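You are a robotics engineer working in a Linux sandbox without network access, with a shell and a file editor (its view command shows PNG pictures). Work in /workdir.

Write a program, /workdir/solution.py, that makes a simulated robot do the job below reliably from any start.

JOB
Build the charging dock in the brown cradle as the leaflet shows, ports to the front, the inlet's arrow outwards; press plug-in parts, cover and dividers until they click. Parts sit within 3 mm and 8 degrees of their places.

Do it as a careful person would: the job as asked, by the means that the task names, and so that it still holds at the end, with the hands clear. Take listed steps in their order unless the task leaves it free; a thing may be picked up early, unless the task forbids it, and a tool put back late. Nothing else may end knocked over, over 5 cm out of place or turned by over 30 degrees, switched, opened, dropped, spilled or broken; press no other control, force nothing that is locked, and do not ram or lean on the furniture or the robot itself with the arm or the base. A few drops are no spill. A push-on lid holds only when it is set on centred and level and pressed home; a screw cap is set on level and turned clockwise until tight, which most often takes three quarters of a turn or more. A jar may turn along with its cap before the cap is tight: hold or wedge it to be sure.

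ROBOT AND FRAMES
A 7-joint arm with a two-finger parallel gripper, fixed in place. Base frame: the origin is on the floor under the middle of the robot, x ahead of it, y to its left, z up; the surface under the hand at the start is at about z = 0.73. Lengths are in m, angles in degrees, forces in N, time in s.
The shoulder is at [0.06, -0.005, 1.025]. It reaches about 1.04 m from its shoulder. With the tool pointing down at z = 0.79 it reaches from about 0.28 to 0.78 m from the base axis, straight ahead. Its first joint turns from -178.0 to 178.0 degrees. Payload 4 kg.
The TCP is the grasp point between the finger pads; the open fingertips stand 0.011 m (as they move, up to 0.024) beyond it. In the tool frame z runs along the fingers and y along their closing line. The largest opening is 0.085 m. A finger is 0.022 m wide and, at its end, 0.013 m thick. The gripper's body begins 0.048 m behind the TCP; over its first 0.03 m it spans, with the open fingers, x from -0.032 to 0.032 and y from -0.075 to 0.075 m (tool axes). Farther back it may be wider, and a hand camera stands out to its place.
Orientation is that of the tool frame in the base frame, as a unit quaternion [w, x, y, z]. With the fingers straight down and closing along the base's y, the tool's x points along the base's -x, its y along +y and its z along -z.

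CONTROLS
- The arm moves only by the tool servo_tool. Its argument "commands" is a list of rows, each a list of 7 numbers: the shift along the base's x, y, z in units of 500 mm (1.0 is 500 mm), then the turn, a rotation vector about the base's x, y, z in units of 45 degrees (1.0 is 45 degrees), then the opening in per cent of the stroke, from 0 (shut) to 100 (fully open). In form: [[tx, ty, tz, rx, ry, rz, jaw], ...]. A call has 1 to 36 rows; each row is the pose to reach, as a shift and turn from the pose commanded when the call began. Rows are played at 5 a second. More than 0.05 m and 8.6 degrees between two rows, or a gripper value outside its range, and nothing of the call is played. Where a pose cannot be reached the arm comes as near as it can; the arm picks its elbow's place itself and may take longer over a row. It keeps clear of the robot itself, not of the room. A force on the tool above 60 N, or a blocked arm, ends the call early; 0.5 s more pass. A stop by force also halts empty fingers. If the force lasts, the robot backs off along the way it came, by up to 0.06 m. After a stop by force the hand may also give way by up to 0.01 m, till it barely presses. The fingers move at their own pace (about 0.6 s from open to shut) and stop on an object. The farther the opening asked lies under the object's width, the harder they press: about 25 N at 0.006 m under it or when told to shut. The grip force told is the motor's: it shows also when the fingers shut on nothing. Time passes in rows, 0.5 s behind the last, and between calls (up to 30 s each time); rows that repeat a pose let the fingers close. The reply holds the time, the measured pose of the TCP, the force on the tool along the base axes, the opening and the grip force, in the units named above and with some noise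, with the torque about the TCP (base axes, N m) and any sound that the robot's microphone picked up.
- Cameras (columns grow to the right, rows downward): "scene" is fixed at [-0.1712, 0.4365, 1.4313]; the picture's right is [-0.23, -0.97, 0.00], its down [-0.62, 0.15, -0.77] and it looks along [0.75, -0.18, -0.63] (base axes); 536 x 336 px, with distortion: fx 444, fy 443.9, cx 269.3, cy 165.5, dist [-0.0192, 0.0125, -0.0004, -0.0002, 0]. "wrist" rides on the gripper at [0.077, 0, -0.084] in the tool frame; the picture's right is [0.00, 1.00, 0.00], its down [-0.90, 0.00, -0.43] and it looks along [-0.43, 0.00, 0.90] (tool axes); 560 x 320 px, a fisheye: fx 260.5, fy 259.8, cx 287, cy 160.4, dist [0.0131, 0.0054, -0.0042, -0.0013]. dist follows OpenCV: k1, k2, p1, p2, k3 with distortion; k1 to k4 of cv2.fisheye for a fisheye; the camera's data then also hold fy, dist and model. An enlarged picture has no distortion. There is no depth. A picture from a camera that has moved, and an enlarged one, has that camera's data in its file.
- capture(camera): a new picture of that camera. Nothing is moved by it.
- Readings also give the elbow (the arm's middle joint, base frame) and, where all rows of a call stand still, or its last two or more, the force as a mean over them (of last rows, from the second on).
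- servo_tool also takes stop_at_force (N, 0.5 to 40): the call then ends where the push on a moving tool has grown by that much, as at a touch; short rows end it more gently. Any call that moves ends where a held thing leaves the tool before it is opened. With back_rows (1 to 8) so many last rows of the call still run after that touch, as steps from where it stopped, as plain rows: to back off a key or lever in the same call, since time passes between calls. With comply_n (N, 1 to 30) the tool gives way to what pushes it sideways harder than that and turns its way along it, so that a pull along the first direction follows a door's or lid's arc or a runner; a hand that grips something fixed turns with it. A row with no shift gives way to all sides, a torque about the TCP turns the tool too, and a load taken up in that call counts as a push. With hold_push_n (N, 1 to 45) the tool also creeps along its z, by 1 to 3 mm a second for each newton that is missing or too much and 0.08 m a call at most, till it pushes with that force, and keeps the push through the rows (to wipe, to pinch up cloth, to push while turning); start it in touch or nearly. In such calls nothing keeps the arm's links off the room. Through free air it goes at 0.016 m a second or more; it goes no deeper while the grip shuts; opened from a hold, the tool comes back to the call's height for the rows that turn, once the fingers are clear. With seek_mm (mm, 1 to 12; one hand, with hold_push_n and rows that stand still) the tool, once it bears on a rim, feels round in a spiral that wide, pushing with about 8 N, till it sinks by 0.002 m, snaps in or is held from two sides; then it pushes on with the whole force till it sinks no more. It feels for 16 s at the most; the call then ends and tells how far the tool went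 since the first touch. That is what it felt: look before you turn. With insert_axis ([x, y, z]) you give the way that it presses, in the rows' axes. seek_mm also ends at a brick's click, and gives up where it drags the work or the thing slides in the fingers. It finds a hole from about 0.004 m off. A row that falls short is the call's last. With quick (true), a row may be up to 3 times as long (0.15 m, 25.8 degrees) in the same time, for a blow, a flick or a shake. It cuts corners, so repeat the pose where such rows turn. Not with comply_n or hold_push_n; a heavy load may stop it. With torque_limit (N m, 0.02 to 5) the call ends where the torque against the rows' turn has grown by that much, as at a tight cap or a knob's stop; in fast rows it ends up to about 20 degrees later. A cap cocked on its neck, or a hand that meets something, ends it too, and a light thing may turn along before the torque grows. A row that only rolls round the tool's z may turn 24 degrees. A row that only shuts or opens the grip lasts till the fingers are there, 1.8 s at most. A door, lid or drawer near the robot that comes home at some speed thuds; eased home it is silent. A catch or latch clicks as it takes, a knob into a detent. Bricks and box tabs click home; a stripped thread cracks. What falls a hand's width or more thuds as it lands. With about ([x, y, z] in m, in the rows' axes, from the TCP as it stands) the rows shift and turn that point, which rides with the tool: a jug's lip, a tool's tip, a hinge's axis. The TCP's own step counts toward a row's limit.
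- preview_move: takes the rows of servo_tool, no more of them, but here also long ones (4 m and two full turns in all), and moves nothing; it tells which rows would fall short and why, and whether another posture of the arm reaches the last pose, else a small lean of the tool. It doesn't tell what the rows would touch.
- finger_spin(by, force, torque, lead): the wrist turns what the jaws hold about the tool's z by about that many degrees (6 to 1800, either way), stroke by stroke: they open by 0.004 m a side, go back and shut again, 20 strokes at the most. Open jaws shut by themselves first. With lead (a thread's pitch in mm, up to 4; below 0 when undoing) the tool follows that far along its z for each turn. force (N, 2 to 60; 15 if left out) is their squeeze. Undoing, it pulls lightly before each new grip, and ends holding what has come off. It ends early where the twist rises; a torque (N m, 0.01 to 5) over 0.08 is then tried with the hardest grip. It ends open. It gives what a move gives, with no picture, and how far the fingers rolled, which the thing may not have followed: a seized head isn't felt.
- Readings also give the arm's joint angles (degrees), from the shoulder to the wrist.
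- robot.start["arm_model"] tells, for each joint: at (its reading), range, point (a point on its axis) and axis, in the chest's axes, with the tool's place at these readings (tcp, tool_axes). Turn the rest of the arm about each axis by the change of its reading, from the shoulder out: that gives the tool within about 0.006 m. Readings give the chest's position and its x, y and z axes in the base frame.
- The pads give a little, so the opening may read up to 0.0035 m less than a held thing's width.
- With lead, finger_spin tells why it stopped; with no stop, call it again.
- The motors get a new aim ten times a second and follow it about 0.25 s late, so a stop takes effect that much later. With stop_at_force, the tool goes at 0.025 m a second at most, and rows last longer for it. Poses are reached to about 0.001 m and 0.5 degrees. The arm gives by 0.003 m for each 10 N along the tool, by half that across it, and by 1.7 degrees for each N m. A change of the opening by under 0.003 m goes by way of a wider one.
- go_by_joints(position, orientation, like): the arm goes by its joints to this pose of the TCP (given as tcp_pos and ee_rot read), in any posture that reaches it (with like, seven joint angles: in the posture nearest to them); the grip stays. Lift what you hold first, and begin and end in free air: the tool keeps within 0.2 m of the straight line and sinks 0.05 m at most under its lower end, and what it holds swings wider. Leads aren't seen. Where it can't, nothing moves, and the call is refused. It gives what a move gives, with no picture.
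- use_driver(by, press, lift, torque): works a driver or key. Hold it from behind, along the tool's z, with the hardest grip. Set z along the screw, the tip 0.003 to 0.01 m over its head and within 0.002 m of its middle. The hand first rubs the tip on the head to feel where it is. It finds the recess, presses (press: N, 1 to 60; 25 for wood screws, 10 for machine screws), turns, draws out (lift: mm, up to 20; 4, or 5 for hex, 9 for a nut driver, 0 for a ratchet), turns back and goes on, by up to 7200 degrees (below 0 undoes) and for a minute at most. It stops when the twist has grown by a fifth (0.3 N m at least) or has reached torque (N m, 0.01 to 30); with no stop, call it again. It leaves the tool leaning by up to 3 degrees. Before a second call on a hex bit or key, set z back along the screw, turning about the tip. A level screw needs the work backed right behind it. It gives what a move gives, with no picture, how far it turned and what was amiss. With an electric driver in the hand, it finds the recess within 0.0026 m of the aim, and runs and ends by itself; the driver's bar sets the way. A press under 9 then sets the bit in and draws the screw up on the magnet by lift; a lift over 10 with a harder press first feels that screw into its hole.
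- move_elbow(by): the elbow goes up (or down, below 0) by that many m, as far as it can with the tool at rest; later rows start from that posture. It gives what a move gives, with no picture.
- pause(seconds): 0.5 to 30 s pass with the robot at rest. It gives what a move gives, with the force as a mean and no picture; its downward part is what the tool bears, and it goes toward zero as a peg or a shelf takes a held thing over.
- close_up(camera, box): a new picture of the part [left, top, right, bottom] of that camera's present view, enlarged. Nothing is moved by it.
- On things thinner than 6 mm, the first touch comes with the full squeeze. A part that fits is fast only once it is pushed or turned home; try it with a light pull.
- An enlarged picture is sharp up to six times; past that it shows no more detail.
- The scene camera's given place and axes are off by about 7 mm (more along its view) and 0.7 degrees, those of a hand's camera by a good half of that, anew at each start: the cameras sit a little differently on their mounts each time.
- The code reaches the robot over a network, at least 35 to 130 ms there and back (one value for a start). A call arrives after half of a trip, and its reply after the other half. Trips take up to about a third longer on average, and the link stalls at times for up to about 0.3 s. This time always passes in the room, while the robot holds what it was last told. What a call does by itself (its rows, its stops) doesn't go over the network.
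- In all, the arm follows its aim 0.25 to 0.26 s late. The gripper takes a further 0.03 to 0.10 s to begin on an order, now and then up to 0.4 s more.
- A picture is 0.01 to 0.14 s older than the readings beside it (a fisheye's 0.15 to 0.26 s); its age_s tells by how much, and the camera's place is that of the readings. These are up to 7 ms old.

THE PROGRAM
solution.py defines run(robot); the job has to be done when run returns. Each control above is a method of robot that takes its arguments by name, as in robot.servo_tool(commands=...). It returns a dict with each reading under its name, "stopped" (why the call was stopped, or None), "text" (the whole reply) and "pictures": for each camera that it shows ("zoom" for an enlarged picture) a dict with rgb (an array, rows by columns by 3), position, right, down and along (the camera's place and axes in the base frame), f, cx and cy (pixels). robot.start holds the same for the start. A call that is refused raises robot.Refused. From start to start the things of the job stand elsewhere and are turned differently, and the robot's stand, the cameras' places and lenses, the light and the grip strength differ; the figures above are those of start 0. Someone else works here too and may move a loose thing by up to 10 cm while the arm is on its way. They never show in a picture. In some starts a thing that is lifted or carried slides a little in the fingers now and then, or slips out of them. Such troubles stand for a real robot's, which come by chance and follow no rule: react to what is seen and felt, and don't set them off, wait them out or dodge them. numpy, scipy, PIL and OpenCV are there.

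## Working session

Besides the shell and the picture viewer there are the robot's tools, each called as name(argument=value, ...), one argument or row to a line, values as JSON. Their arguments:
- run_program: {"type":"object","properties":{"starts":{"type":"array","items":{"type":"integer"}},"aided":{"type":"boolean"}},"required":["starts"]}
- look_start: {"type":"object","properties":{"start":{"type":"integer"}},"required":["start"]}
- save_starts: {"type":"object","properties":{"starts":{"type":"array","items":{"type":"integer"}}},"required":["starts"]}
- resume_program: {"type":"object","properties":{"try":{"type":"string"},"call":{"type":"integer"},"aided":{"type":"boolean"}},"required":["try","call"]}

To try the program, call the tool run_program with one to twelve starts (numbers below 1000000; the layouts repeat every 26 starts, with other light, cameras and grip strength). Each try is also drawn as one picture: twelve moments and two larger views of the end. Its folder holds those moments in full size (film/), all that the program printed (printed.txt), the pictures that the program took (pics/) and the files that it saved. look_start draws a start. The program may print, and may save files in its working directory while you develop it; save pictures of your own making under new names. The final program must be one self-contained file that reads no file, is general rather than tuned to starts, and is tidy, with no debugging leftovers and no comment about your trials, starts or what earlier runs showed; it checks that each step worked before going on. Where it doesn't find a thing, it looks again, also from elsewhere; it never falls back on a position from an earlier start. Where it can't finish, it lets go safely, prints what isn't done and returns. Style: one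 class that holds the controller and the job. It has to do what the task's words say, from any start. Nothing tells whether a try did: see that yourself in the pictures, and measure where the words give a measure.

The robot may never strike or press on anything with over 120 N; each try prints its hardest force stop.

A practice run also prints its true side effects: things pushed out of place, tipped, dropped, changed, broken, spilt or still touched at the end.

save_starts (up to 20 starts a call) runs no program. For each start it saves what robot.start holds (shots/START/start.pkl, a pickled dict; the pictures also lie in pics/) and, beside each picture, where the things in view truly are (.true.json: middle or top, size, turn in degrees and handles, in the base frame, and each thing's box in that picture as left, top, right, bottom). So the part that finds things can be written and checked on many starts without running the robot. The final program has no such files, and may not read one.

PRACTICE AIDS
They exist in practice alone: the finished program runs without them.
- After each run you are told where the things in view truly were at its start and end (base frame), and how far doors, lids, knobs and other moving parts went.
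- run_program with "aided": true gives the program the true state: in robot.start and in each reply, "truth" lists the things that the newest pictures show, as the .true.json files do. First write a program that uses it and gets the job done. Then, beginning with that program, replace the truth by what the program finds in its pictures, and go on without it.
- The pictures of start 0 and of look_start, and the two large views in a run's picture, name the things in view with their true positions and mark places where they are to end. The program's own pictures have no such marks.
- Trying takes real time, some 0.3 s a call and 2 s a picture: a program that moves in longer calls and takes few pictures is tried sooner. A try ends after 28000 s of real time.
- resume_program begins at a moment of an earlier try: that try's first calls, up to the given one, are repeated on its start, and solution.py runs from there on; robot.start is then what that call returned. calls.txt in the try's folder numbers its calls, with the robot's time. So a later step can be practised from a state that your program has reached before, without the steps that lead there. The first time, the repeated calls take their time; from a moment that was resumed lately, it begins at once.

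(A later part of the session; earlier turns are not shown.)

```bash
cd /workdir; cat src/35_find.py
```

```text
# ---------------------------------------------------------------- finding things in pictures

# Ranges of hue (degrees), of saturation plus a quarter of the brightness (per cent), and of brightness (to 255).
ANY = (-999, 999)
COLOURS = dict(
    green=((105, 162), (27, 70), ANY), brown=((12, 31), (40, 78), ANY), beige=((30, 62), (24, 56), (85, 999)),
    white=(ANY, (-9, 45), (150, 999)), grey=(ANY, (-9, 31), (80, 200)), slate=(ANY, (-9, 28), (-99, 125)),
    blue=((198, 235), (42, 999), ANY), orange=((16, 37), (76, 999), ANY), red=((-12, 14), (52, 999), ANY),
    yellow=((37, 64), (62, 999), ANY), gold=((31, 52), (42, 85), ANY), teal=((156, 192), (36, 999), ANY))


def colour_map(view, colour):
    """How far each pixel is of a colour, from 0 to 1."""
    if colour == 'dark':
        return np.maximum(colour_map(view, 'slate'), np.clip((42 - np.max(cv2.split(blurred(view)), 0)) / 10, 0, 1))
    if colour == 'recess':
        light, size = np.mean(cv2.split(blurred(view)), 0), 2 * int(6 * view.f / view.distance) + 3
        dip = cv2.morphologyEx(light, cv2.MORPH_BLACKHAT, np.ones((size, size)))
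        return np.clip((dip / (light + dip + 10) - 0.1) / 0.15, 0, 1)
    if colour in ('fins', 'mark'):
        light = np.min(cv2.split(blurred(view)), 0)
        size = 2 * int((1.3 if colour == 'fins' else 7) * view.f / view.distance) + 3
        thin = cv2.morphologyEx(light, cv2.MORPH_TOPHAT, np.ones((size, size))) / (light + 20)
        if colour == 'mark':
            return np.clip((thin - 0.25) / 0.15, 0, 1) * np.clip((light - 70) / 30, 0, 1)
        stripes = np.clip((thin - 0.12) / 0.12, 0, 1) * np.clip((light - 60) / 30, 0, 1)
        return np.minimum(cv2.blur(stripes, (2 * size - 1,) * 2) * 3, 1)
    hue, saturation, brightness = cv2.split(cv2.cvtColor(blurred(view), cv2.COLOR_RGB2HSV))
    share = 1.0
    for value, (low, high), soft in zip(((hue + 30) % 360 - 30, 100 * saturation + brightness / 10, brightness),
                                        COLOURS[colour], (5, 8, 25)):
        share = share * np.clip(np.minimum(value - low, high - value) / soft + 0.5, 0, 1)
    return share


def edge_map(view):
    """Edges as vectors of twice their angle, so that both senses of an edge look alike."""
    image = blurred(view)
    dx, dy = (cv2.Sobel(image, cv2.CV_32F, *order, scale=1 / 4) for order in ((1, 0), (0, 1)))
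    vectors = np.dstack([dot(dx, dx) - dot(dy, dy), 2 * dot(dx, dy)])
    strength = np.sqrt(length(vectors)) / (length(image) + 60)
    share = np.clip((strength - 0.02) / 0.05, 0, 1) * np.minimum(strength / cv2.dilate(strength + 1e-6, np.ones((3, 3))), 1) ** 2
    return unit(vectors) * share[..., None]


def read(view, name, pixels, blur=0.0):
    """Values of a colour's map or of the edges' map, blurred by about so many mm."""
    level = int(round(2 * np.log2(max(blur * view.f / view.distance, 1))))
    if (name, 0) not in view.layers:
        view.layers[name, 0] = (edge_map(view) if name == 'edges' else colour_map(view, name)).astype(np.float32)
    if (name, level) not in view.layers:
        sigma = 2 ** (level / 2)
        shrink = max(1, int(sigma / 1.4))
        small = cv2.resize(view.layers[name, 0], np.maximum(view.size // shrink, 1), interpolation=cv2.INTER_AREA)
        gain = float(np.hypot(1, sigma)) if name == 'edges' else 1
        view.layers[name, level] = gain * cv2.GaussianBlur(small, (0, 0), sigma / shrink)
    image = view.layers[name, level]
    scale = image.shape[1::-1] / view.size
    return sample(image, pixels if (scale == 1).all() else pixels * scale + (scale - 1) / 2)


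def contrast(shape, poses, view, blur):
    """For many poses: how far the skin's colour ends at each point of the body's silhouette, and which points count."""
    R, at = poses[:, :3, :3].transpose(0, 2, 1), poses[:, None, :3, 3]
    points, faces = shape.points[shape.body[::2]], shape.faces[shape.body[::2]]
    rays = (view.camera[:3, 3] - at) @ R.transpose(0, 2, 1) - points
    (inner, seen), (outer, clear) = (
        open_to(view, (points + faces.sum(1) * (shape.radius[0] / 1.2 + side * max(blur, 1))) @ R + at) for side in SIDES)
    seen &= clear & ((dot(rays, faces[:, 0]) > 0) != (dot(rays, faces[:, 1]) > 0))
    return (read(view, shape.skin, inner, blur) - read(view, shape.skin, outer, blur)) * seen, seen


def likeness(shape, poses, views, blur):
    """How well the views' colours and edges agree with a shape at each of many poses."""
    R, at = poses[:, :3, :3].transpose(0, 2, 1), poses[:, None, :3, 3]
    some = slice(None, None, len(shape.points) // 70 + 1)
    spots, points, along = shape.spots @ R + at, shape.points[some] @ R + at, shape.along[some] @ R
    totals = np.zeros((6, len(poses)))
    for view in in_turn(views):
        eye = (view.camera[:3, 3] - at) @ R.transpose(0, 2, 1)
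        pixels, seen = open_to(view, spots)
        weight = seen * np.abs(shape.weights) * np.clip(4 * dot(unit(eye - shape.spots), shape.normals), 0, 1)
        for colour in set(shape.colours):
            these = shape.colours == colour
            value = read(view, colour, pixels[:, these], blur)
            totals[0] += (np.where(shape.weights[these] > 0, value, 1 - value) * weight[:, these]).sum(1)
        totals[1] += weight.sum(1)
        pixels, seen = open_to(view, points)
        rays = eye - shape.points[some]
        seen &= (dot(rays, shape.faces[some, 0]) > 0) | (dot(rays, shape.faces[some, 1]) > 0)
        dx, dy = np.moveaxis(unit(project(view, points + along)[0] - pixels), 2, 0)
        edges = read(view, 'edges', pixels, blur)
        totals[2] += (np.minimum(edges[..., 0] * (dy * dy - dx * dx) - edges[..., 1] * 2 * dx * dy, 1) * seen).sum(1)
        totals[3] += seen.sum(1)
        if shape.skin:
            totals[4:] += np.sum(contrast(shape, poses, view, blur), 2)
    return totals[0] / (totals[1] + 2) + totals[2] / (totals[3] + 10) + totals[4] / (totals[5] + 5)


def climb(shape, poses, views, steps, keep, level=True):
    """Lets each pose climb by random steps to where it is most like the views; the best ones are returned first."""
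    chance, poses = np.random.default_rng(0), np.array(poses)
    arm = np.linalg.norm(shape.size) / 2
    for step in steps:
        for size in (step, step / 2):
            twist = chance.normal(size=(len(poses), 14, 6)) * size * (1, 1, not level, not level, not level, 1)
            twist[:, 0] = 0
            tried = np.repeat(poses, 14, 0)
            middles = tried[:, :3, :3] @ shape.middle + tried[:, :3, 3] + twist.reshape(-1, 6)[:, :3]
            tried[:, :3, :3] = Rotation.from_rotvec(twist.reshape(-1, 6)[:, 3:] / arm).as_matrix() @ tried[:, :3, :3]
            tried[:, :3, 3] = middles - tried[:, :3, :3] @ shape.middle
            scores = likeness(shape, tried, views, 0.6 * step).reshape(-1, 14)
            poses = tried.reshape(-1, 14, 4, 4)[np.arange(len(poses)), scores.argmax(1)]
        order = np.argsort(-scores.max(1))[:max(keep, len(poses) // 2)]
        poses = poses[order]
    return poses[:keep]


def nearby(shape, T, views):
    """The few level poses near a pose in which a large thing is most like the views."""
    poses = np.array([T @ flat(x, y, 0, yaw) for x in range(-80, 81, 5) for y in range(-40, 41, 5) for yaw in range(-6, 7, 3)])
    scores = np.concatenate([likeness(shape, part, views, 4) for part in np.array_split(poses, 4)])
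    return poses[np.argsort(-scores)[:5]]


def peaks(views, colour, grid, size, screens=NO_BOXES, least=0.1):
    """The points of a level grid round which the views show a colour over about this size, the best first."""
    total, count = np.zeros((2,) + grid.shape[:2])
    for view in in_turn(views):
        pixels, seen = open_to(view, grid)
        seen[seen] = ~hidden(grid[seen], view.camera[:3, 3], screens)
        total += read(view, colour, pixels, 1.5) * seen
        count += seen
    share, width = total / (count + 0.3), size / np.linalg.norm(grid[0, 1] - grid[0, 0])
    share = ndimage.gaussian_filter(share, width / 3.5) - 0.7 * ndimage.gaussian_filter(share, width)
    found = (share >= ndimage.maximum_filter(share, int(width) | 1)) & (share > least)
    return grid[found][np.argsort(-share[found])]


def level_grid(T, xs, ys, z, pitch):
    return apply(T, np.stack(np.meshgrid(np.arange(*xs, pitch), np.arange(*ys, pitch), [z]), -1)[:, :, 0])


def cropped(views, point, size):
    """The parts of those views, five at most, that best show a field of this size round a point."""
    parts = []
    for view in views:
        (middle,), (depth,) = project(view, point[None])
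        half = size / 2 * view.f / max(depth, 50)
        low, high = (np.clip(middle + s * half, 0, view.size).astype(int) for s in SIDES)
        if depth > 50 and (high - low).min() > half:
            window = np.s_[low[1]:high[1], low[0]:high[0]]
            parts.append(Record(rgb=view.rgb[window], camera=view.camera, f=view.f, middle=view.middle - low, size=high - low,
                                distance=depth, covered=np.ascontiguousarray(view.covered[window]), layers={}))
    return sorted(parts, key=lambda part: -np.prod(part.size) * part.distance / part.f ** 2)[:5]


def views_of(shape, T, views):
    return cropped(views, apply(T, shape.spots.mean(0)), 50 + length(shape.size))


def agreement(shape, T, views, screens=NO_BOXES):
    """The share of a shape's visible spots that have their colour in the views."""
    spots, normals = apply(T, shape.spots), shape.normals @ T[:3, :3].T
    screens, hits, total = np.vstack([grown(placed(shape.boxes, T), -0.45), screens]), 0, 1
    for view in views:
        eye = view.camera[:3, 3]
        pixels, seen = open_to(view, spots)
        seen &= ~hidden(spots + normals, eye, screens)
        weight = seen * np.abs(shape.weights) * np.clip(4 * dot(unit(eye - spots), normals) - 0.4, 0, 1)
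        for colour in set(shape.colours[weight > 0]):
            these = shape.colours == colour
            value = read(view, colour, pixels[these])
            hits += np.where(shape.weights[these] > 0, value, 1 - value) @ weight[these]
        total += weight.sum()
    return hits / total


def verdict(shape, T, views, screens=NO_BOXES):
    """From 0 to 1: how well the views bear out a shape's edges and colours."""
    shares = [support(shape, T, views, screens), agreement(shape, T, views, screens)]
    if shape.skin:
        totals, points = np.array([0.0, 3.0]), apply(T, shape.points[shape.body[::2]])
        for view in views:
            totals += np.concatenate(contrast(shape, T[None], view, 0)) @ ~hidden(points, view.camera[:3, 3], screens)
        shares.append(np.clip(1.15 * totals[0] / totals[1], 0, 1))
    return np.prod(shares) ** (1 / len(shares))


QUARTER_TURNS = Rotation.create_group('O').as_matrix().round()
FACES_DOWN = [np.eye(3), turn(0, 90), turn(0, -90), turn(1, 90), turn(1, -90), turn(0, 180)]


def resting(shape, R):
    """The pose of a shape with these axes that stands on z = 0 with its middle over the origin."""
    return pose((*-(R @ shape.middle)[:2], -(shape.hull @ R[2]).min()), R)


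def levelled(shape, T):
    """The nearest pose in which one of a shape's faces is level."""
    k = np.abs(T[2, :3]).argmax()
    R = Rotation.align_vectors([(0, 0, 1)], [T[:3, k] * np.sign(T[2, k])])[0].as_matrix() @ T[:3, :3]
    return pose(apply(T, shape.middle) - R @ shape.middle, R)


def plumb(points, boxes):
    """For each box and each point, whether the point lies over or under the box."""
    axes = boxes[:, 6:].reshape(-1, 3, 3)
    local = ((points - boxes[:, None, :3]) * (1, 1, 0)) @ axes
    return (np.abs(local) < boxes[:, None, 3:6]).all(2)


def floors_at(point, boxes, reach):
    """The heights of the highest of some level boxes under a point and round it."""
    spots = point + reach * np.array([(0, 0, 0), (1, 0, 0), (-1, 0, 0), (0, 1, 0), (0, -1, 0)])
    tops = boxes[:, 2] + boxes[:, 5]
    return np.unique(np.where(plumb(spots, boxes), tops[:, None], tops.min()).max(0).round(1))


def footing(shape, T, world):
    """From 0 to 1: how likely it is that a thing rests like this."""
    boxes = placed(shape.boxes, T)
    afloat, sunk = gap(boxes, np.vstack([world.ground, world.loose]), 10), -gap(boxes, world.firm, 1)
    leaning = np.abs(T[2, :3]).max() < 0.96
    return (1 - 0.03 * np.clip(max(afloat, sunk) - 1, 0, 8)) * (1 - 0.04 * leaning) * (1 - 0.04 * (T[2, 2] < 0.98))


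def best_fit(shape, poses, views, screens, spread=(3, 3, 3, 8, 8, 8), reaches=(2, 1.2, 0.7), odds=lambda T: 1):
    """The verdict and pose of the best of some poses, after fitting each."""
    poses = [fit(shape, T, views, screens, reaches, (T, np.eye(3), spread)) for T in poses]
    return max(((verdict(shape, T, views, screens) * odds(T), T) for T in poses), key=lambda found: found[0])


LEVEL = (5, 5, 0.3, 0.1, 0.1, 5)
STANDING = (1, 1, 0.5, 2, 3, 2)


def lead(kind, T, views, screens):
    """By how much the views bear out a pose better than they do the thing turned end for end."""
    shape, body = SHAPES[kind], pose(SHAPES[kind].boxes[0, :3] * (0, 0, 1))
    turned = [T @ body @ pose(R=turn(axis, 180)) @ inverse(body) for axis in ((0, 1, 2) if kind == 'inlet' else (2,))]
    scores = [np.sqrt(support(shape, U, views, screens) * agreement(shape, U, views, screens)) for U in (T, *turned)]
    return scores[0] - max(scores[1:])


def match_large(shape, seed, floor, views, screens):
    """The verdict and best pose of a large thing that stands on its foot, or else leans, near a seed."""
    starts = [flat(*seed[:2], floor, yaw) @ flat(x * shape.size[0], 0)
              for yaw in range(0, 360, 15) for x in (-0.25, 0, 0.25)]
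    poses = [T @ flat(0, 0, 0, yaw) for T in climb(shape, starts, views, (14, 8, 4, 2), 2) for yaw in (0, 180)]
    level = best_fit(shape, poses, views, screens, LEVEL, (4, 2, 1.2, 0.7))
    if not 0.15 < level[0] < 0.72:
        return level
    tipped = [pose(T[:3, 3] + (0, 0, 12), T[:3, :3] @ turn(0, roll) @ turn(1, pitch))
              for T in (level[1], level[1] @ flat(0, 0, 0, 180)) for roll in (-25, 0, 25) for pitch in (-12, 0, 12)]
    poses = [T @ flat(0, 0, 0, yaw) for T in climb(shape, tipped, views, (10, 8, 5, 3, 2), 2, level=False) for yaw in (0, 180)]
    return max(level, best_fit(shape, poses, views, screens, reaches=(4, 2, 1.2, 0.7), odds=lambda T: 0.92), key=lambda f: f[0])


def match_small(shape, starts, views, screens, odds):
    """The verdict and best pose of a small thing that may stand, lie or lean near some starting poses."""
    wide = (7, 5) * int(shape.size.max() > 40)
    level = climb(shape, starts, views, (*wide, 4, 2.5, 1.5), 12)
    upright = climb(shape, starts[starts[:, 2, 2] > 0.9], views, (*wide, 4, 2.5, 1.5, 0.8), 2)
    free = climb(shape, [*level, *upright], views, (*wide[1:], 4, 3, 2, 1.2, 0.7), 3, level=False)
    score, T = max(best_fit(shape, [*level[:2], *free], views, screens, odds=odds),
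                   best_fit(shape, upright, views, screens, LEVEL, odds=odds), key=lambda found: found[0])
    if score > 0.45:
        body = pose(shape.boxes[0, :3])
        others = [T @ body @ pose(R=R) @ inverse(body) for R in QUARTER_TURNS]
        others = [(verdict(shape, U, views, screens) * odds(U), U) for U in others]
        others = [U for _, U in sorted(others, key=lambda found: -found[0])[:8]]
        score, T = max((score, T), best_fit(shape, others, views, screens, odds=odds), key=lambda found: found[0])
    return score, T


def search(kind, count, views, area, world):
    """Up to count things of a kind within a level grid, as (verdict, pose), the best first.

    world has the boxes of the ground that they may stand on, of its firm part without pockets, of the loose things and
    of all that screens the view; and its mirages are points where a closer look has found no such thing.
    """
    shape, (colour, height, size) = SHAPES[kind], SIGNS_OF[kind]
    seeds = peaks(views, colour, area + (0, 0, height), size, world.screens)
    seeds = seeds[~plumb(seeds, world.loose).any(0)]

    def trust(point):
        return 0.85 ** sum(length((point - mirage)[:2]) < 15 for mirage in world.mirages)

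    if kind in LARGE:
        found = [match_large(shape, seed, floor, cropped(views, seed, 2 * shape.size[0]), world.screens)
                 for seed in seeds[:3] for floor in floors_at(seed, world.ground, 0)]
    else:
        trials, field = [], 30 + 1.7 * shape.size.max()
        for seed in seeds[:16]:
            near = cropped(views, seed, field)
            starts = np.array([flat(*seed[:2], floor, yaw) @ resting(shape, R) for floor in floors_at(seed, world.ground, 10)
                               for R in FACES_DOWN for yaw in range(0, 360, 30)])
            first = starts[np.argsort(-likeness(shape, starts, near, 3))[:8]]
            trials.append((trust(seed) * likeness(shape, climb(shape, first, near, (4, 2), 1), near, 1)[0], starts, seed))
        trials.sort(key=lambda trial: -trial[0])
        found = [match_small(shape, starts, cropped(views, seed, field), world.screens,
                             lambda T: footing(shape, T, world)) for _, starts, seed in trials[:count + 2]]
    kept, taken = [], world.loose
    for score, T in sorted(found, key=lambda f: -f[0] * trust(apply(f[1], shape.middle))):
        if len(kept) < count and gap(placed(shape.boxes, T), taken) > -3:
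            kept.append((score, T))
            taken = np.vstack([taken, placed(shape.boxes, T)])
    return kept
```

```bash
cd /workdir; cat src/60_job.py
```

```text
# ---------------------------------------------------------------- the controller and the job

REGRIP = 5.0


class Trouble(Exception):
    """A step did not go as planned; it may be tried anew."""


class DockBuilder:
    """Finds the parts, plans a grip for each and builds the dock in the leaflet's order. Units: mm, degrees, N."""

    def __init__(self, robot):
        self.robot = robot
        model = robot.start['arm_model']
        shoulder = np.add(robot.start['chest position'], (*model['point'][0][:2], model['point'][1][2]))
        self.arm = Record(shoulder=1000 * shoulder, limits=np.array(model['range']))
        self.lens = robot.start['pictures']['wrist']
        self.mount = CAMERA_ON_TOOL
        self.opening = STROKE
        self.bench = None
        self.things = [Record(kind=kind, shape=SHAPES[kind], pose=None, seat=None, fell=False, failed=[])
                       for kind in [*BY_CRADLE, *(step.kind for step in STEPS)]]
        self.held = None
        self.unseen = NO_BOXES
        self.snaps = 0
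        self.surveyed = []
        self.mirages = {}
        self.note(robot.start)
        self.aim = self.home = self.tool

    # ------------------------------------------------------------ moving

    def note(self, reply):
        """Takes in the readings of a reply."""
        w, x, y, z = reply['ee_rot']
        self.tool = pose(1000 * np.array(reply['tcp_pos']), Rotation.from_quat([x, y, z, w]).as_matrix())
        self.joints = np.array(reply['joint angles'], float)
        self.width = 1000 * reply['width']
        self.snaps += 'snap' in reply.get('text', '').partition('heard:')[2].partition('\n')[0]
        self.reply = reply
        return reply

    def play(self, shift, spin, shares, **options):
        """Plays rows that are shares of a shift and a turn, and keeps track of the commanded pose."""
        row = np.concatenate([np.divide(shift, 500), np.divide(spin, 45)])
        commands = [[*(share * row).tolist(), 100 * self.opening / STROKE] for share in shares]
        reply = self.note(self.robot.servo_tool(commands=commands, **options))
        gone = self.tool[:3, 3] - self.aim[:3, 3]
        share = gone @ shift / (np.dot(shift, shift) + 1e-9) if reply['stopped'] else 1
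        self.aim = pose(self.aim[:3, 3] + share * np.array(shift), rotation(share * np.array(spin)) @ self.aim[:3, :3])
        astray = np.linalg.norm(self.aim[:3, 3] - self.tool[:3, 3]) > 2.5 + 0.4 * np.linalg.norm(reply['ft_force'])
        if astray or 'now the measured' in reply['text']:
            self.aim = self.tool
        return not reply['stopped']

    def move(self, goal, speed=60, **options):
        """Goes straight to a pose, easing in at the end; returns whether nothing stopped it."""
        shift, spin = goal[:3, 3] - self.aim[:3, 3], rotation_vector(goal[:3, :3] @ self.aim[:3, :3].T)
        count = int(np.clip(np.ceil(max(np.linalg.norm(shift) / (0.2 * speed), np.linalg.norm(spin) / 5)), 1, 34))
        return self.play(shift, spin, [(i + 0.8) / count for i in range(count)] + [1], **options)

    def feel(self, goal, force, speed):
        """Goes straight towards a pose till the tool meets this force; returns whether it got there."""
        return self.move(goal, speed, stop_at_force=force)

    def rise(self, height, speed=60, **options):
        return self.move(shifted(self.aim, (0, 0, height)), speed, **options)

    def settle(self):
        self.note(self.robot.pause(seconds=0.5))

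    def set_opening(self, opening):
        self.opening = float(np.clip(opening, 0, STROKE))
        self.play(np.zeros(3), np.zeros(3), [0])

    def obstacles(self, *but):
        """The boxes of the furniture and of all things that are not in the hand, leaving out some."""
        return np.vstack([placed(np.vstack([TABLE, FURNITURE]), self.bench), self.unseen, self.boxes_of_things(*but)])

    def boxes_of_things(self, *but):
        return np.vstack([NO_BOXES] + [placed(t.shape.boxes, t.pose) for t in self.things
                                       if t.pose is not None and not any(t is o for o in (self.held, *but))])

    def load(self):
        """The boxes of the hand with what it holds, in the tool's frame."""
        boxes = hand_boxes(self.width)
        return boxes if self.held is None else np.vstack([boxes, placed(self.held.shape.boxes, self.held.in_hand)])

    def route(self, goal, joints):
        """The legs, as (pose, joint angles), of a clear way by the joints to a pose; None if there is none."""
        load, around = self.load(), self.obstacles()

        def path(first, second, count):
            errors = [T[:3, 3] - tool_at(self.arm, q)[:3, 3] for T, q in (first, second)]
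            return [(shifted(tool_at(self.arm, q), error), q)
                    for error, q in zip(np.linspace(*errors, count), np.linspace(first[1], second[1], count))]

        def clear(first, second):
            sweep = np.abs(second[1] - first[1]).max()
            for T, _ in path(first, second, int(sweep / 3) + 4)[1:]:
                away = min(np.linalg.norm(T[:3, 3] - e[:3, 3]) + 2 * angle_between(T, e) for e in (self.tool, goal))
                if gap(placed(load, T), around, 45) < min(12 + sweep / 4, 40, away / 4):
                    return False
            return True

        def legs(first, second):
            stops = path(first, second, 13)
            points = np.array([T[:3, 3] for T, _ in stops])
            swing = np.linalg.norm(points - np.linspace(points[0], points[-1], 13), axis=1).max()
            if swing < 150 and points[:, 2].min() > points[[0, -1], 2].min() - 25:
                return [second]
            return legs(first, stops[6]) + legs(stops[6], second)

        def raised(q, by, joint):
            q = q + by * (np.eye(7)[joint] * np.sign(q[joint]) - np.eye(7)[1])
            q = np.clip(q, self.arm.limits[:, 0] + 4, self.arm.limits[:, 1] - 4)
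            return tool_at(self.arm, q), q

        ways = [[]]
        for by, joint in itertools.product((6, 12, 20, 30), (3, 5)):
            ways += [[raised(self.joints + s * (joints - self.joints), by, joint)] for s in (0.5, 0.1, 0.9)]
            ways += [[raised(self.joints, by, joint), raised(joints, by, joint)]]
        for way in ways:
            pairs = list(itertools.pairwise([(self.tool, self.joints), *way, (goal, joints)]))
            if all(clear(*pair) for pair in pairs):
                return [leg for pair in pairs for leg in legs(*pair)]
        return None

    def swing(self, goal, joints):
        """Goes by the joints to a pose, in the posture nearest to some joint angles."""
        x, y, z, w = Rotation.from_matrix(goal[:3, :3]).as_quat().tolist()
        reply = self.note(self.robot.go_by_joints(
            position=(goal[:3, 3] / 1000).tolist(), orientation=[w, x, y, z], like=joints.tolist()))
        self.aim = self.tool if reply['stopped'] else pose(goal[:3, 3], self.tool[:3, :3])
        if reply['stopped']:
            self.rise(15)
            raise Trouble('the arm was stopped on its way: ' + reply['stopped'])

    def travel(self, goal, then=()):
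        """Goes to a pose through free air, in a posture that also suits the poses that follow it."""
        q, strain = postures(self.arm, [goal, *then], 0)
        jumps = np.abs(np.diff(q, axis=0)).max(2).sum(0) if len(then) else 0
        cost = strain.max(0) + np.abs(q[0] - self.joints).max(1) / 150 + jumps / 60
        cost = np.where(np.isfinite(cost), cost, 100 + strain[0])
        choices = [q[0, i] for i in np.argsort(cost)[:4] if np.isfinite(cost[i])]
        for second_try, joints in itertools.product((False, True), choices):
            if second_try and joints is choices[0] and self.tool[2, 3] < self.home[2, 3]:
                self.rise(60, stop_at_force=10)
            legs = self.route(goal, joints)
            try:
                for leg in legs or ():
                    self.swing(*leg)
            except self.robot.Refused as refusal:
                print('The arm refused a way:', refusal)
                trace('refused', self.joints, leg[1].round(), leg[0][:3, 3].round())
                continue
            if legs:
                return
        raise Trouble('there is no clear way for the arm')

    # ------------------------------------------------------------ looking

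    def snap(self, point, size):
        """An enlarged picture from the hand, of a field of about this size round a point."""
        local = apply(inverse(self.tool @ self.mount), point)
        distance, lens = np.linalg.norm(local), self.lens
        middle = (lens['cx'], lens['cy']) + lens['f'] * np.arccos(local[2] / distance) * unit(local[:2])
        limit = np.array(lens['rgb'].shape[1::-1])
        half = np.clip(lens['f'] * np.arctan(size / 2 / distance), 40, limit.min() / 2)
        middle = np.clip(middle, half, limit - half)
        picture = self.robot.close_up(camera='wrist', box=[*map(float, middle - half), *map(float, middle + half)])
        picture = picture['pictures']['zoom']
        tool = pose(self.tool[:3, 3], camera_of(picture)[:3, :3] @ CAMERA_ON_TOOL[:3, :3].T)
        hand = grown(finger_boxes(self.width), 1.0 if self.held else 3.0)
        view = make_view(picture['rgb'], tool @ self.mount, picture['f'], picture['cx'], picture['cy'], distance,
                         placed(hand, inverse(self.mount)))
        view.tool = tool
        return view

    def look(self, points, size, distance, slant=20, unlike=(), but=(), room=20, across=None):
        """Goes to where the hand's camera has a clear view of some points, unlike other views, and takes a picture.

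        across is a direction that the view should have, either way round.
        """
        points = np.reshape(points, (-1, 3))
        middle, load, around = points.mean(0), self.load(), self.obstacles(*but)
        options = np.array(list(itertools.product(range(0, 360, 20), (3, 15, 27, 40, 52), (8, 20), (1, 1.3))))
        tools = np.array([outlook(middle, h, s, distance * far, up) for h, s, up, far in options])
        eyes = tools[:, :3, :3] @ CAMERA_ON_TOOL[:3, 3] + tools[:, :3, 3]
        q, strain = postures(self.arm, tools)
        cost = (strain + np.abs(q - self.joints).max(2) / 100).min(1)
        cost += np.abs(options[:, 1] - slant) / 15 + options[:, 2] / 20 + 4 * options[:, 3]
        if across is not None:
            cost += 15 * np.maximum(0.6 - np.abs(unit(eyes - middle) @ across), 0)
        for view in unlike:
            apart = np.degrees(np.arccos(np.clip(unit(eyes - middle) @ unit(view.camera[:3, 3] - middle), -1, 1)))
            turned = np.array([angle_between(T, view.tool) for T in tools])
            cost += np.maximum(40 - apart, 0) / 4 + np.maximum(80 - turned, 0) / (30 if size > 200 else 100)
        usable = []
        for i in np.argsort(cost):
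            if np.isinf(cost[i]) or len(usable) > 2 and cost[i] > sorted(usable)[2][0]:
                break
            if gap(placed(load, tools[i]), self.obstacles(), room + 1) > room:
                usable.append((cost[i] + 8 * hidden(points, eyes[i], around).mean(), i))
        for _, i in sorted(usable)[:3]:
            try:
                self.travel(tools[i])
                self.settle()
                return self.snap(middle, size)
            except Trouble as trouble:
                print('Looking from elsewhere:', trouble)
        raise Trouble('there is no place to look from')

    def find_bench(self):
        """The cradle's rough pose, from the fixed camera."""
        rows, columns = self.robot.start['pictures']['scene']['rgb'].shape[:2]
        picture = self.robot.close_up(camera='scene', box=[0, 0, columns, rows])['pictures']['zoom']
        views = [make_view(picture['rgb'], camera_of(picture), picture['f'], picture['cx'], picture['cy'], 1000)]
        seeds = peaks(views, 'brown', level_grid(np.eye(4), (-900, 1000), (-1000, 1000), TABLE_HEIGHT + 12, 8), 70)
        starts = [flat(x, y, TABLE_HEIGHT, yaw) for x, y, _ in seeds[:5] for yaw in range(0, 360, 20)]
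        best = climb(BENCH, starts, views, (30, 15, 8, 4), 1) if starts else None
        return best[0] if starts and likeness(BENCH, best, views, 3)[0] > 0.85 else None

    def survey(self):
        """Pictures of the whole work area, each part of it from two sides that differ from those of the last time."""
        middles = apply(self.bench, STATIONS) + (0, 0, 10)
        views = [[view] for view in self.surveyed] or [[] for _ in STATIONS]
        order = range(len(STATIONS))
        for i, slant in [(i, 10) for i in order] + [(i, 33) for i in order[::-1]]:
            views[i].append(self.look(middles[i], 280, 260, slant, views[i], room=40))
        self.surveyed = [Record(camera=v[-1].camera, tool=v[-1].tool) for v in views]
        return [view for pair in views for view in pair[-2:]]

    # ------------------------------------------------------------ knowing where things are

    def all_of(self, *kinds):
        return [thing for thing in self.things if thing.kind in kinds]

    def one(self, kind):
        return self.all_of(kind)[0]

    def loose(self, *kinds):
        return [thing for thing in self.all_of(*kinds or COUNTS) if not thing.seat]

    def seek(self, kind, count, views, area, *but):
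        """Up to count things of a kind in views of an area, apart from the known ones."""
        level = ('cradle', 'tray') + ('case', 'cover') * (kind not in LARGE)
        bases = [t for t in self.things if t.pose is not None and (t.kind in level or t.seat) and not any(t is o for o in but)]
        ground = [placed(TABLE, self.bench)] + [placed(t.shape.boxes, t.pose) for t in bases]
        firm = ground[:1] + [boxes for t, boxes in zip(bases, ground[1:]) if t.kind == 'cradle']
        world = Record(ground=np.vstack(ground), firm=np.vstack(firm), loose=self.boxes_of_things(*bases, *but),
                       screens=self.obstacles(*but)[1:], mirages=self.mirages.get(kind, ()))
        return search(kind, count, views, area, world)

    def find_workplace(self):
        """Finds the cradle, the tray and the leaflet, calibrates the hand's camera on them and takes stock."""
        self.bench = self.find_bench()
        if self.bench is None:
            raise Trouble('the cradle was not found')
        cradle, tray, leaflet = map(self.one, BY_CRADLE)
        for thing in (cradle, tray, leaflet):
            thing.pose = self.bench @ BY_CRADLE[thing.kind]
        self.unseen = placed(span(*WORK_AREA, (0, 65)), self.bench)
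        views = self.survey()
        views.append(self.look(apply(tray.pose, (0, 20, 14)), 240, 250, slant=52, room=25))
        for thing in (cradle, tray):
            thing.pose = climb(thing.shape, nearby(thing.shape, thing.pose, views), views, (5, 2.5), 1)[0]
        for reach in (8, 5, 8, 5):
            self.mount = calibrate([cradle, tray], views, self.mount, (reach, 0.75 * reach, 3.5, 3, 2, 1.2, 0.8))
            borne_out = min(support(t.shape, t.pose, views_of(t.shape, t.pose, views)) for t in (cradle, tray))
            trace('calibrated', differ(CAMERA_ON_TOOL, self.mount), '%.2f' % borne_out)
            if reach < 8 and borne_out > 0.65:
                break
        if borne_out < 0.55:
            raise Trouble("the hand's camera could not be calibrated")
        self.bench, self.unseen = cradle.pose, NO_BOXES
        guesses = nearby(leaflet.shape, self.bench @ BY_CRADLE['leaflet'], views)
        leaflet.pose = best_fit(leaflet.shape, guesses, views, NO_BOXES, LEVEL, (5, 3, 1.5))[1]
        self.take_stock(views)
        if any(thing.pose is None for thing in self.things):
            self.take_stock(self.survey())

    def find_tray(self, views):
        """Brings the tray's pose up to date from pictures of the whole work area."""
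        tray = self.one('tray')
        found = [best_fit(tray.shape, [tray.pose], views_of(tray.shape, tray.pose, views), self.boxes_of_things(tray), LEVEL, (4, 2, 1.2, 0.7))]
        if found[0][0] < 0.7:
            found += self.seek('tray', 1, views, level_grid(self.bench, *WORK_AREA, 0, 6), tray, *self.loose())
        trace('tray', *['%.2f %s' % (score, differ(tray.pose, T)) for score, T in found])
        tray.pose = max(found, key=lambda f: f[0])[1]

    def take_stock(self, views):
        """Checks the loose things against pictures of the whole work area, and looks there for the missing ones."""
        self.find_tray(views)
        for thing in self.loose():
            guesses = [] if thing.pose is None else [thing.pose]
            if thing.kind in ('wall', 'divider'):
                guesses += [place.pose for place in self.free_stands(thing)]
            if guesses:
                score, T = max((best_fit(thing.shape, [T], views_of(thing.shape, T, views), self.boxes_of_things(thing), STANDING)
                                for T in guesses), key=lambda found: found[0])
                thing.pose = T if score > 0.55 else None
        for kind in COUNTS:
            missing = [thing for thing in self.loose(kind) if thing.pose is None]
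            found = self.seek(kind, len(missing), views, level_grid(self.bench, *WORK_AREA, 0, 3)) if missing else ()
            for thing, (score, T) in zip(missing, found):
                trace('found', kind, '%.2f' % score, apply(T, thing.shape.middle).round())
                thing.pose = T if score > 0.45 else None

    def search_near(self, thing, point):
        """Looks for a thing within a hand's length of a point."""
        thing.pose, point = None, np.array([*point[:2], self.bench[2, 3]])
        views = []
        for slant in (10, 30, 30):
            views.append(self.look(point + (0, 0, 10), 330, 280, slant, views, room=40))
        reach = 130 + thing.shape.size.max() / 2
        for score, T in self.seek(thing.kind, 1, views, level_grid(flat(*point), *[(-reach, reach)] * 2, 0, 3)):
            trace('found near', thing.kind, '%.2f' % score, apply(T, thing.shape.middle).round())
            thing.pose = T if score > 0.5 else None

    def locate(self, thing):
        """Makes sure of a loose thing's pose, searching farther and farther if it is gone; returns close pictures of it."""
        views, thing.fell = None, False
        if thing.pose is not None:
            views = self.inspect(thing)
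            if not views:
                print(f'The {thing.kind} is not where it was; looking round.')
                self.search_near(thing, apply(thing.pose, thing.shape.middle))
                views = thing.pose is not None and self.inspect(thing)
        if not views:
            thing.pose = None
            self.take_stock(self.survey())
            views = thing.pose is not None and self.inspect(thing)
        if not views:
            raise Trouble(f'the {thing.kind} was not found')
        return views

    def inspect(self, thing):
        """Looks closely at a loose thing till its pose is sure; returns the pictures, or None if it is not there."""
        shape, views = thing.shape, []
        size, distance = (1.25 * shape.size[0], 240) if thing.kind in LARGE else (60 + shape.size.max(), 180)
        sided = thing.kind not in EITHER_WAY
        for slant in (15, 38, 38, 27):
            points = apply(thing.pose, shape.middle + 0.45 * shape.size * SIGNS)
            across = thing.pose[:3, TELLING_AXES[thing.kind]] if views and thing.kind in TELLING_AXES else None
            views.append(self.look(points, size, distance, slant, views, [thing], across=across))
            if len(views) < 2:
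                continue
            area = level_grid(flat(*points.mean(0)[:2], self.bench[2, 3]), *[(-size / 3, size / 3)] * 2, 0, 2)
            found = self.seek(thing.kind, 1, views, area, thing)
            screens = self.obstacles(thing)[1:]
            score, T = max(found + [best_fit(shape, [thing.pose], views, screens, odds=lambda T: 0.97)], key=lambda f: f[0])
            if score < 0.3 + 0.2 * (len(views) > 2):
                trace('inspect', thing.kind, '%.2f' % score)
                break
            if score > 0.5:
                thing.pose, sure = T, not sided or lead(thing.kind, T, views, screens) > 0.05
                trace('inspect', thing.kind, '%.2f lead %.2f' % (score, lead(thing.kind, T, views, screens)))
                if score > (0.69, 0.64, 0.55)[len(views) - 2] and (sure or len(views) == 4 and thing.kind not in LARGE):
                    return views
        self.mirages.setdefault(thing.kind, []).append(apply(thing.pose, shape.middle))
        return None

    # ------------------------------------------------------------ planning

    def places_for(self, seats, kind, turned):
        """The seats of a kind that are free, as places; with turned, each of them either way round."""
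        places = []
        for seat, yaw in itertools.product([s for s in seats if s.kind == kind], (0, 180) if turned else (0,)):
            host = self.one(seat.host)
            places.append(Record(host=host, seat=seat, local=seat.pose @ flat(0, 0, 0, yaw)))
            places[-1].pose = host.pose @ places[-1].local
        return places

    def free_stands(self, thing):
        """Slots of the tray in which a thing can be stood, the roomiest first."""
        places, others = self.places_for(STANDS, thing.kind, True), self.boxes_of_things(thing, self.one('tray'))
        room = [gap(placed(thing.shape.boxes, p.pose), others, 22) for p in places]
        return [places[i] for i in np.argsort(np.negative(room), kind='stable') if room[i] > 8][:8]

    def free_spots(self, thing, as_it_is):
        """Places on the bare table where a thing can be laid, in its present attitude or in some steady ones."""
        shape, others = thing.shape, self.obstacles(thing)[1:]
        nearest = max(FACES_DOWN, key=lambda R: R[2] @ thing.pose[2, :3])
        attitudes = [nearest] if thing.kind in LARGE else [nearest, FACES_DOWN[thing.kind in BLADED]]
        if thing.kind in BLADED:
            attitudes = [R for R in attitudes if R[2, 2] < 0.5]
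        grid = level_grid(self.bench, (-335, 320), (-205, 150), 0, 10).reshape(-1, 3)
        awkward = np.abs(np.linalg.norm((grid - self.arm.shoulder)[:, :2], axis=1) - 540) / 60
        places = []
        for R, yaw in itertools.product([thing.pose[:3, :3]] if as_it_is else np.unique(attitudes, axis=0), range(0, 360, 45)):
            T = flat(0, 0, 0, yaw) @ resting(shape, R)
            boxes = placed(box(shape.middle, shape.size), T) + np.pad(grid, ((0, 0), (0, 12)))
            room = gaps(boxes, others, 50)
            best = np.argmax(room / 6 - awkward)
            if room[best] > 10:
                places.append(Record(host=None, seat=None, pose=shifted(T, grid[best])))
        return places

    def plan(self, thing, goals, grips):
        """The first move on the best way of bringing a thing to one of some places; without any, of putting it aside."""
        around = self.obstacles(thing)
        weakness = grips.weakness + sum(4 * (np.abs(grips.tools - T)[:, :3] / (0.3, 0.3, 0.3, 6) < 1).all((1, 2)) for T in thing.failed)

        def rate(place, among=True):
            place.costs, place.margins = grip_costs(self.arm, grips, place.pose, around, among)
            if place.seat:
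                place.costs += 6 * (1 + (place.pose @ grips.tools)[:, 2, 2]) * place.seat.clicks
            return place

        def best_move(start, places):
            moves = [Record(cost=np.inf)]
            for place in places:
                costs = start.costs + weakness + place.costs + place.rest
                i = costs.argmin()
                moves.append(Record(cost=costs[i], place=place, grip=grips.tools[i], width=grips.widths[i], rough=grips.rough,
                                    margins=(start.margins[i], place.margins[i])))
            return min(moves, key=lambda move: move.cost)

        start = Record(pose=thing.pose, seat=None, costs=np.zeros(1), margins=np.zeros(1))
        if thing is not self.held and np.isinf(rate(start).costs).all():
            return None
        for goal in goals:
            rate(goal).rest = 0
        places, move = list(goals), best_move(start, goals)
        stages = ((lambda: [] if grips.rough else self.free_stands(thing), 2 * REGRIP),
                  (lambda: self.free_spots(thing, grips.rough), 3.5 * REGRIP))
        for more, enough in stages:
            if move.cost > enough:
                onward = list(places)
                for place in more():
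                    rate(place, True if goals else np.isfinite(start.costs))
                    lying = place.host is None and abs(place.pose[2, 2]) < 0.9
                    place.rest = REGRIP + (best_move(place, onward).cost if goals else REGRIP * lying)
                    places.append(place)
                move = best_move(start, places)
        return move if np.isfinite(move.cost) else None
```

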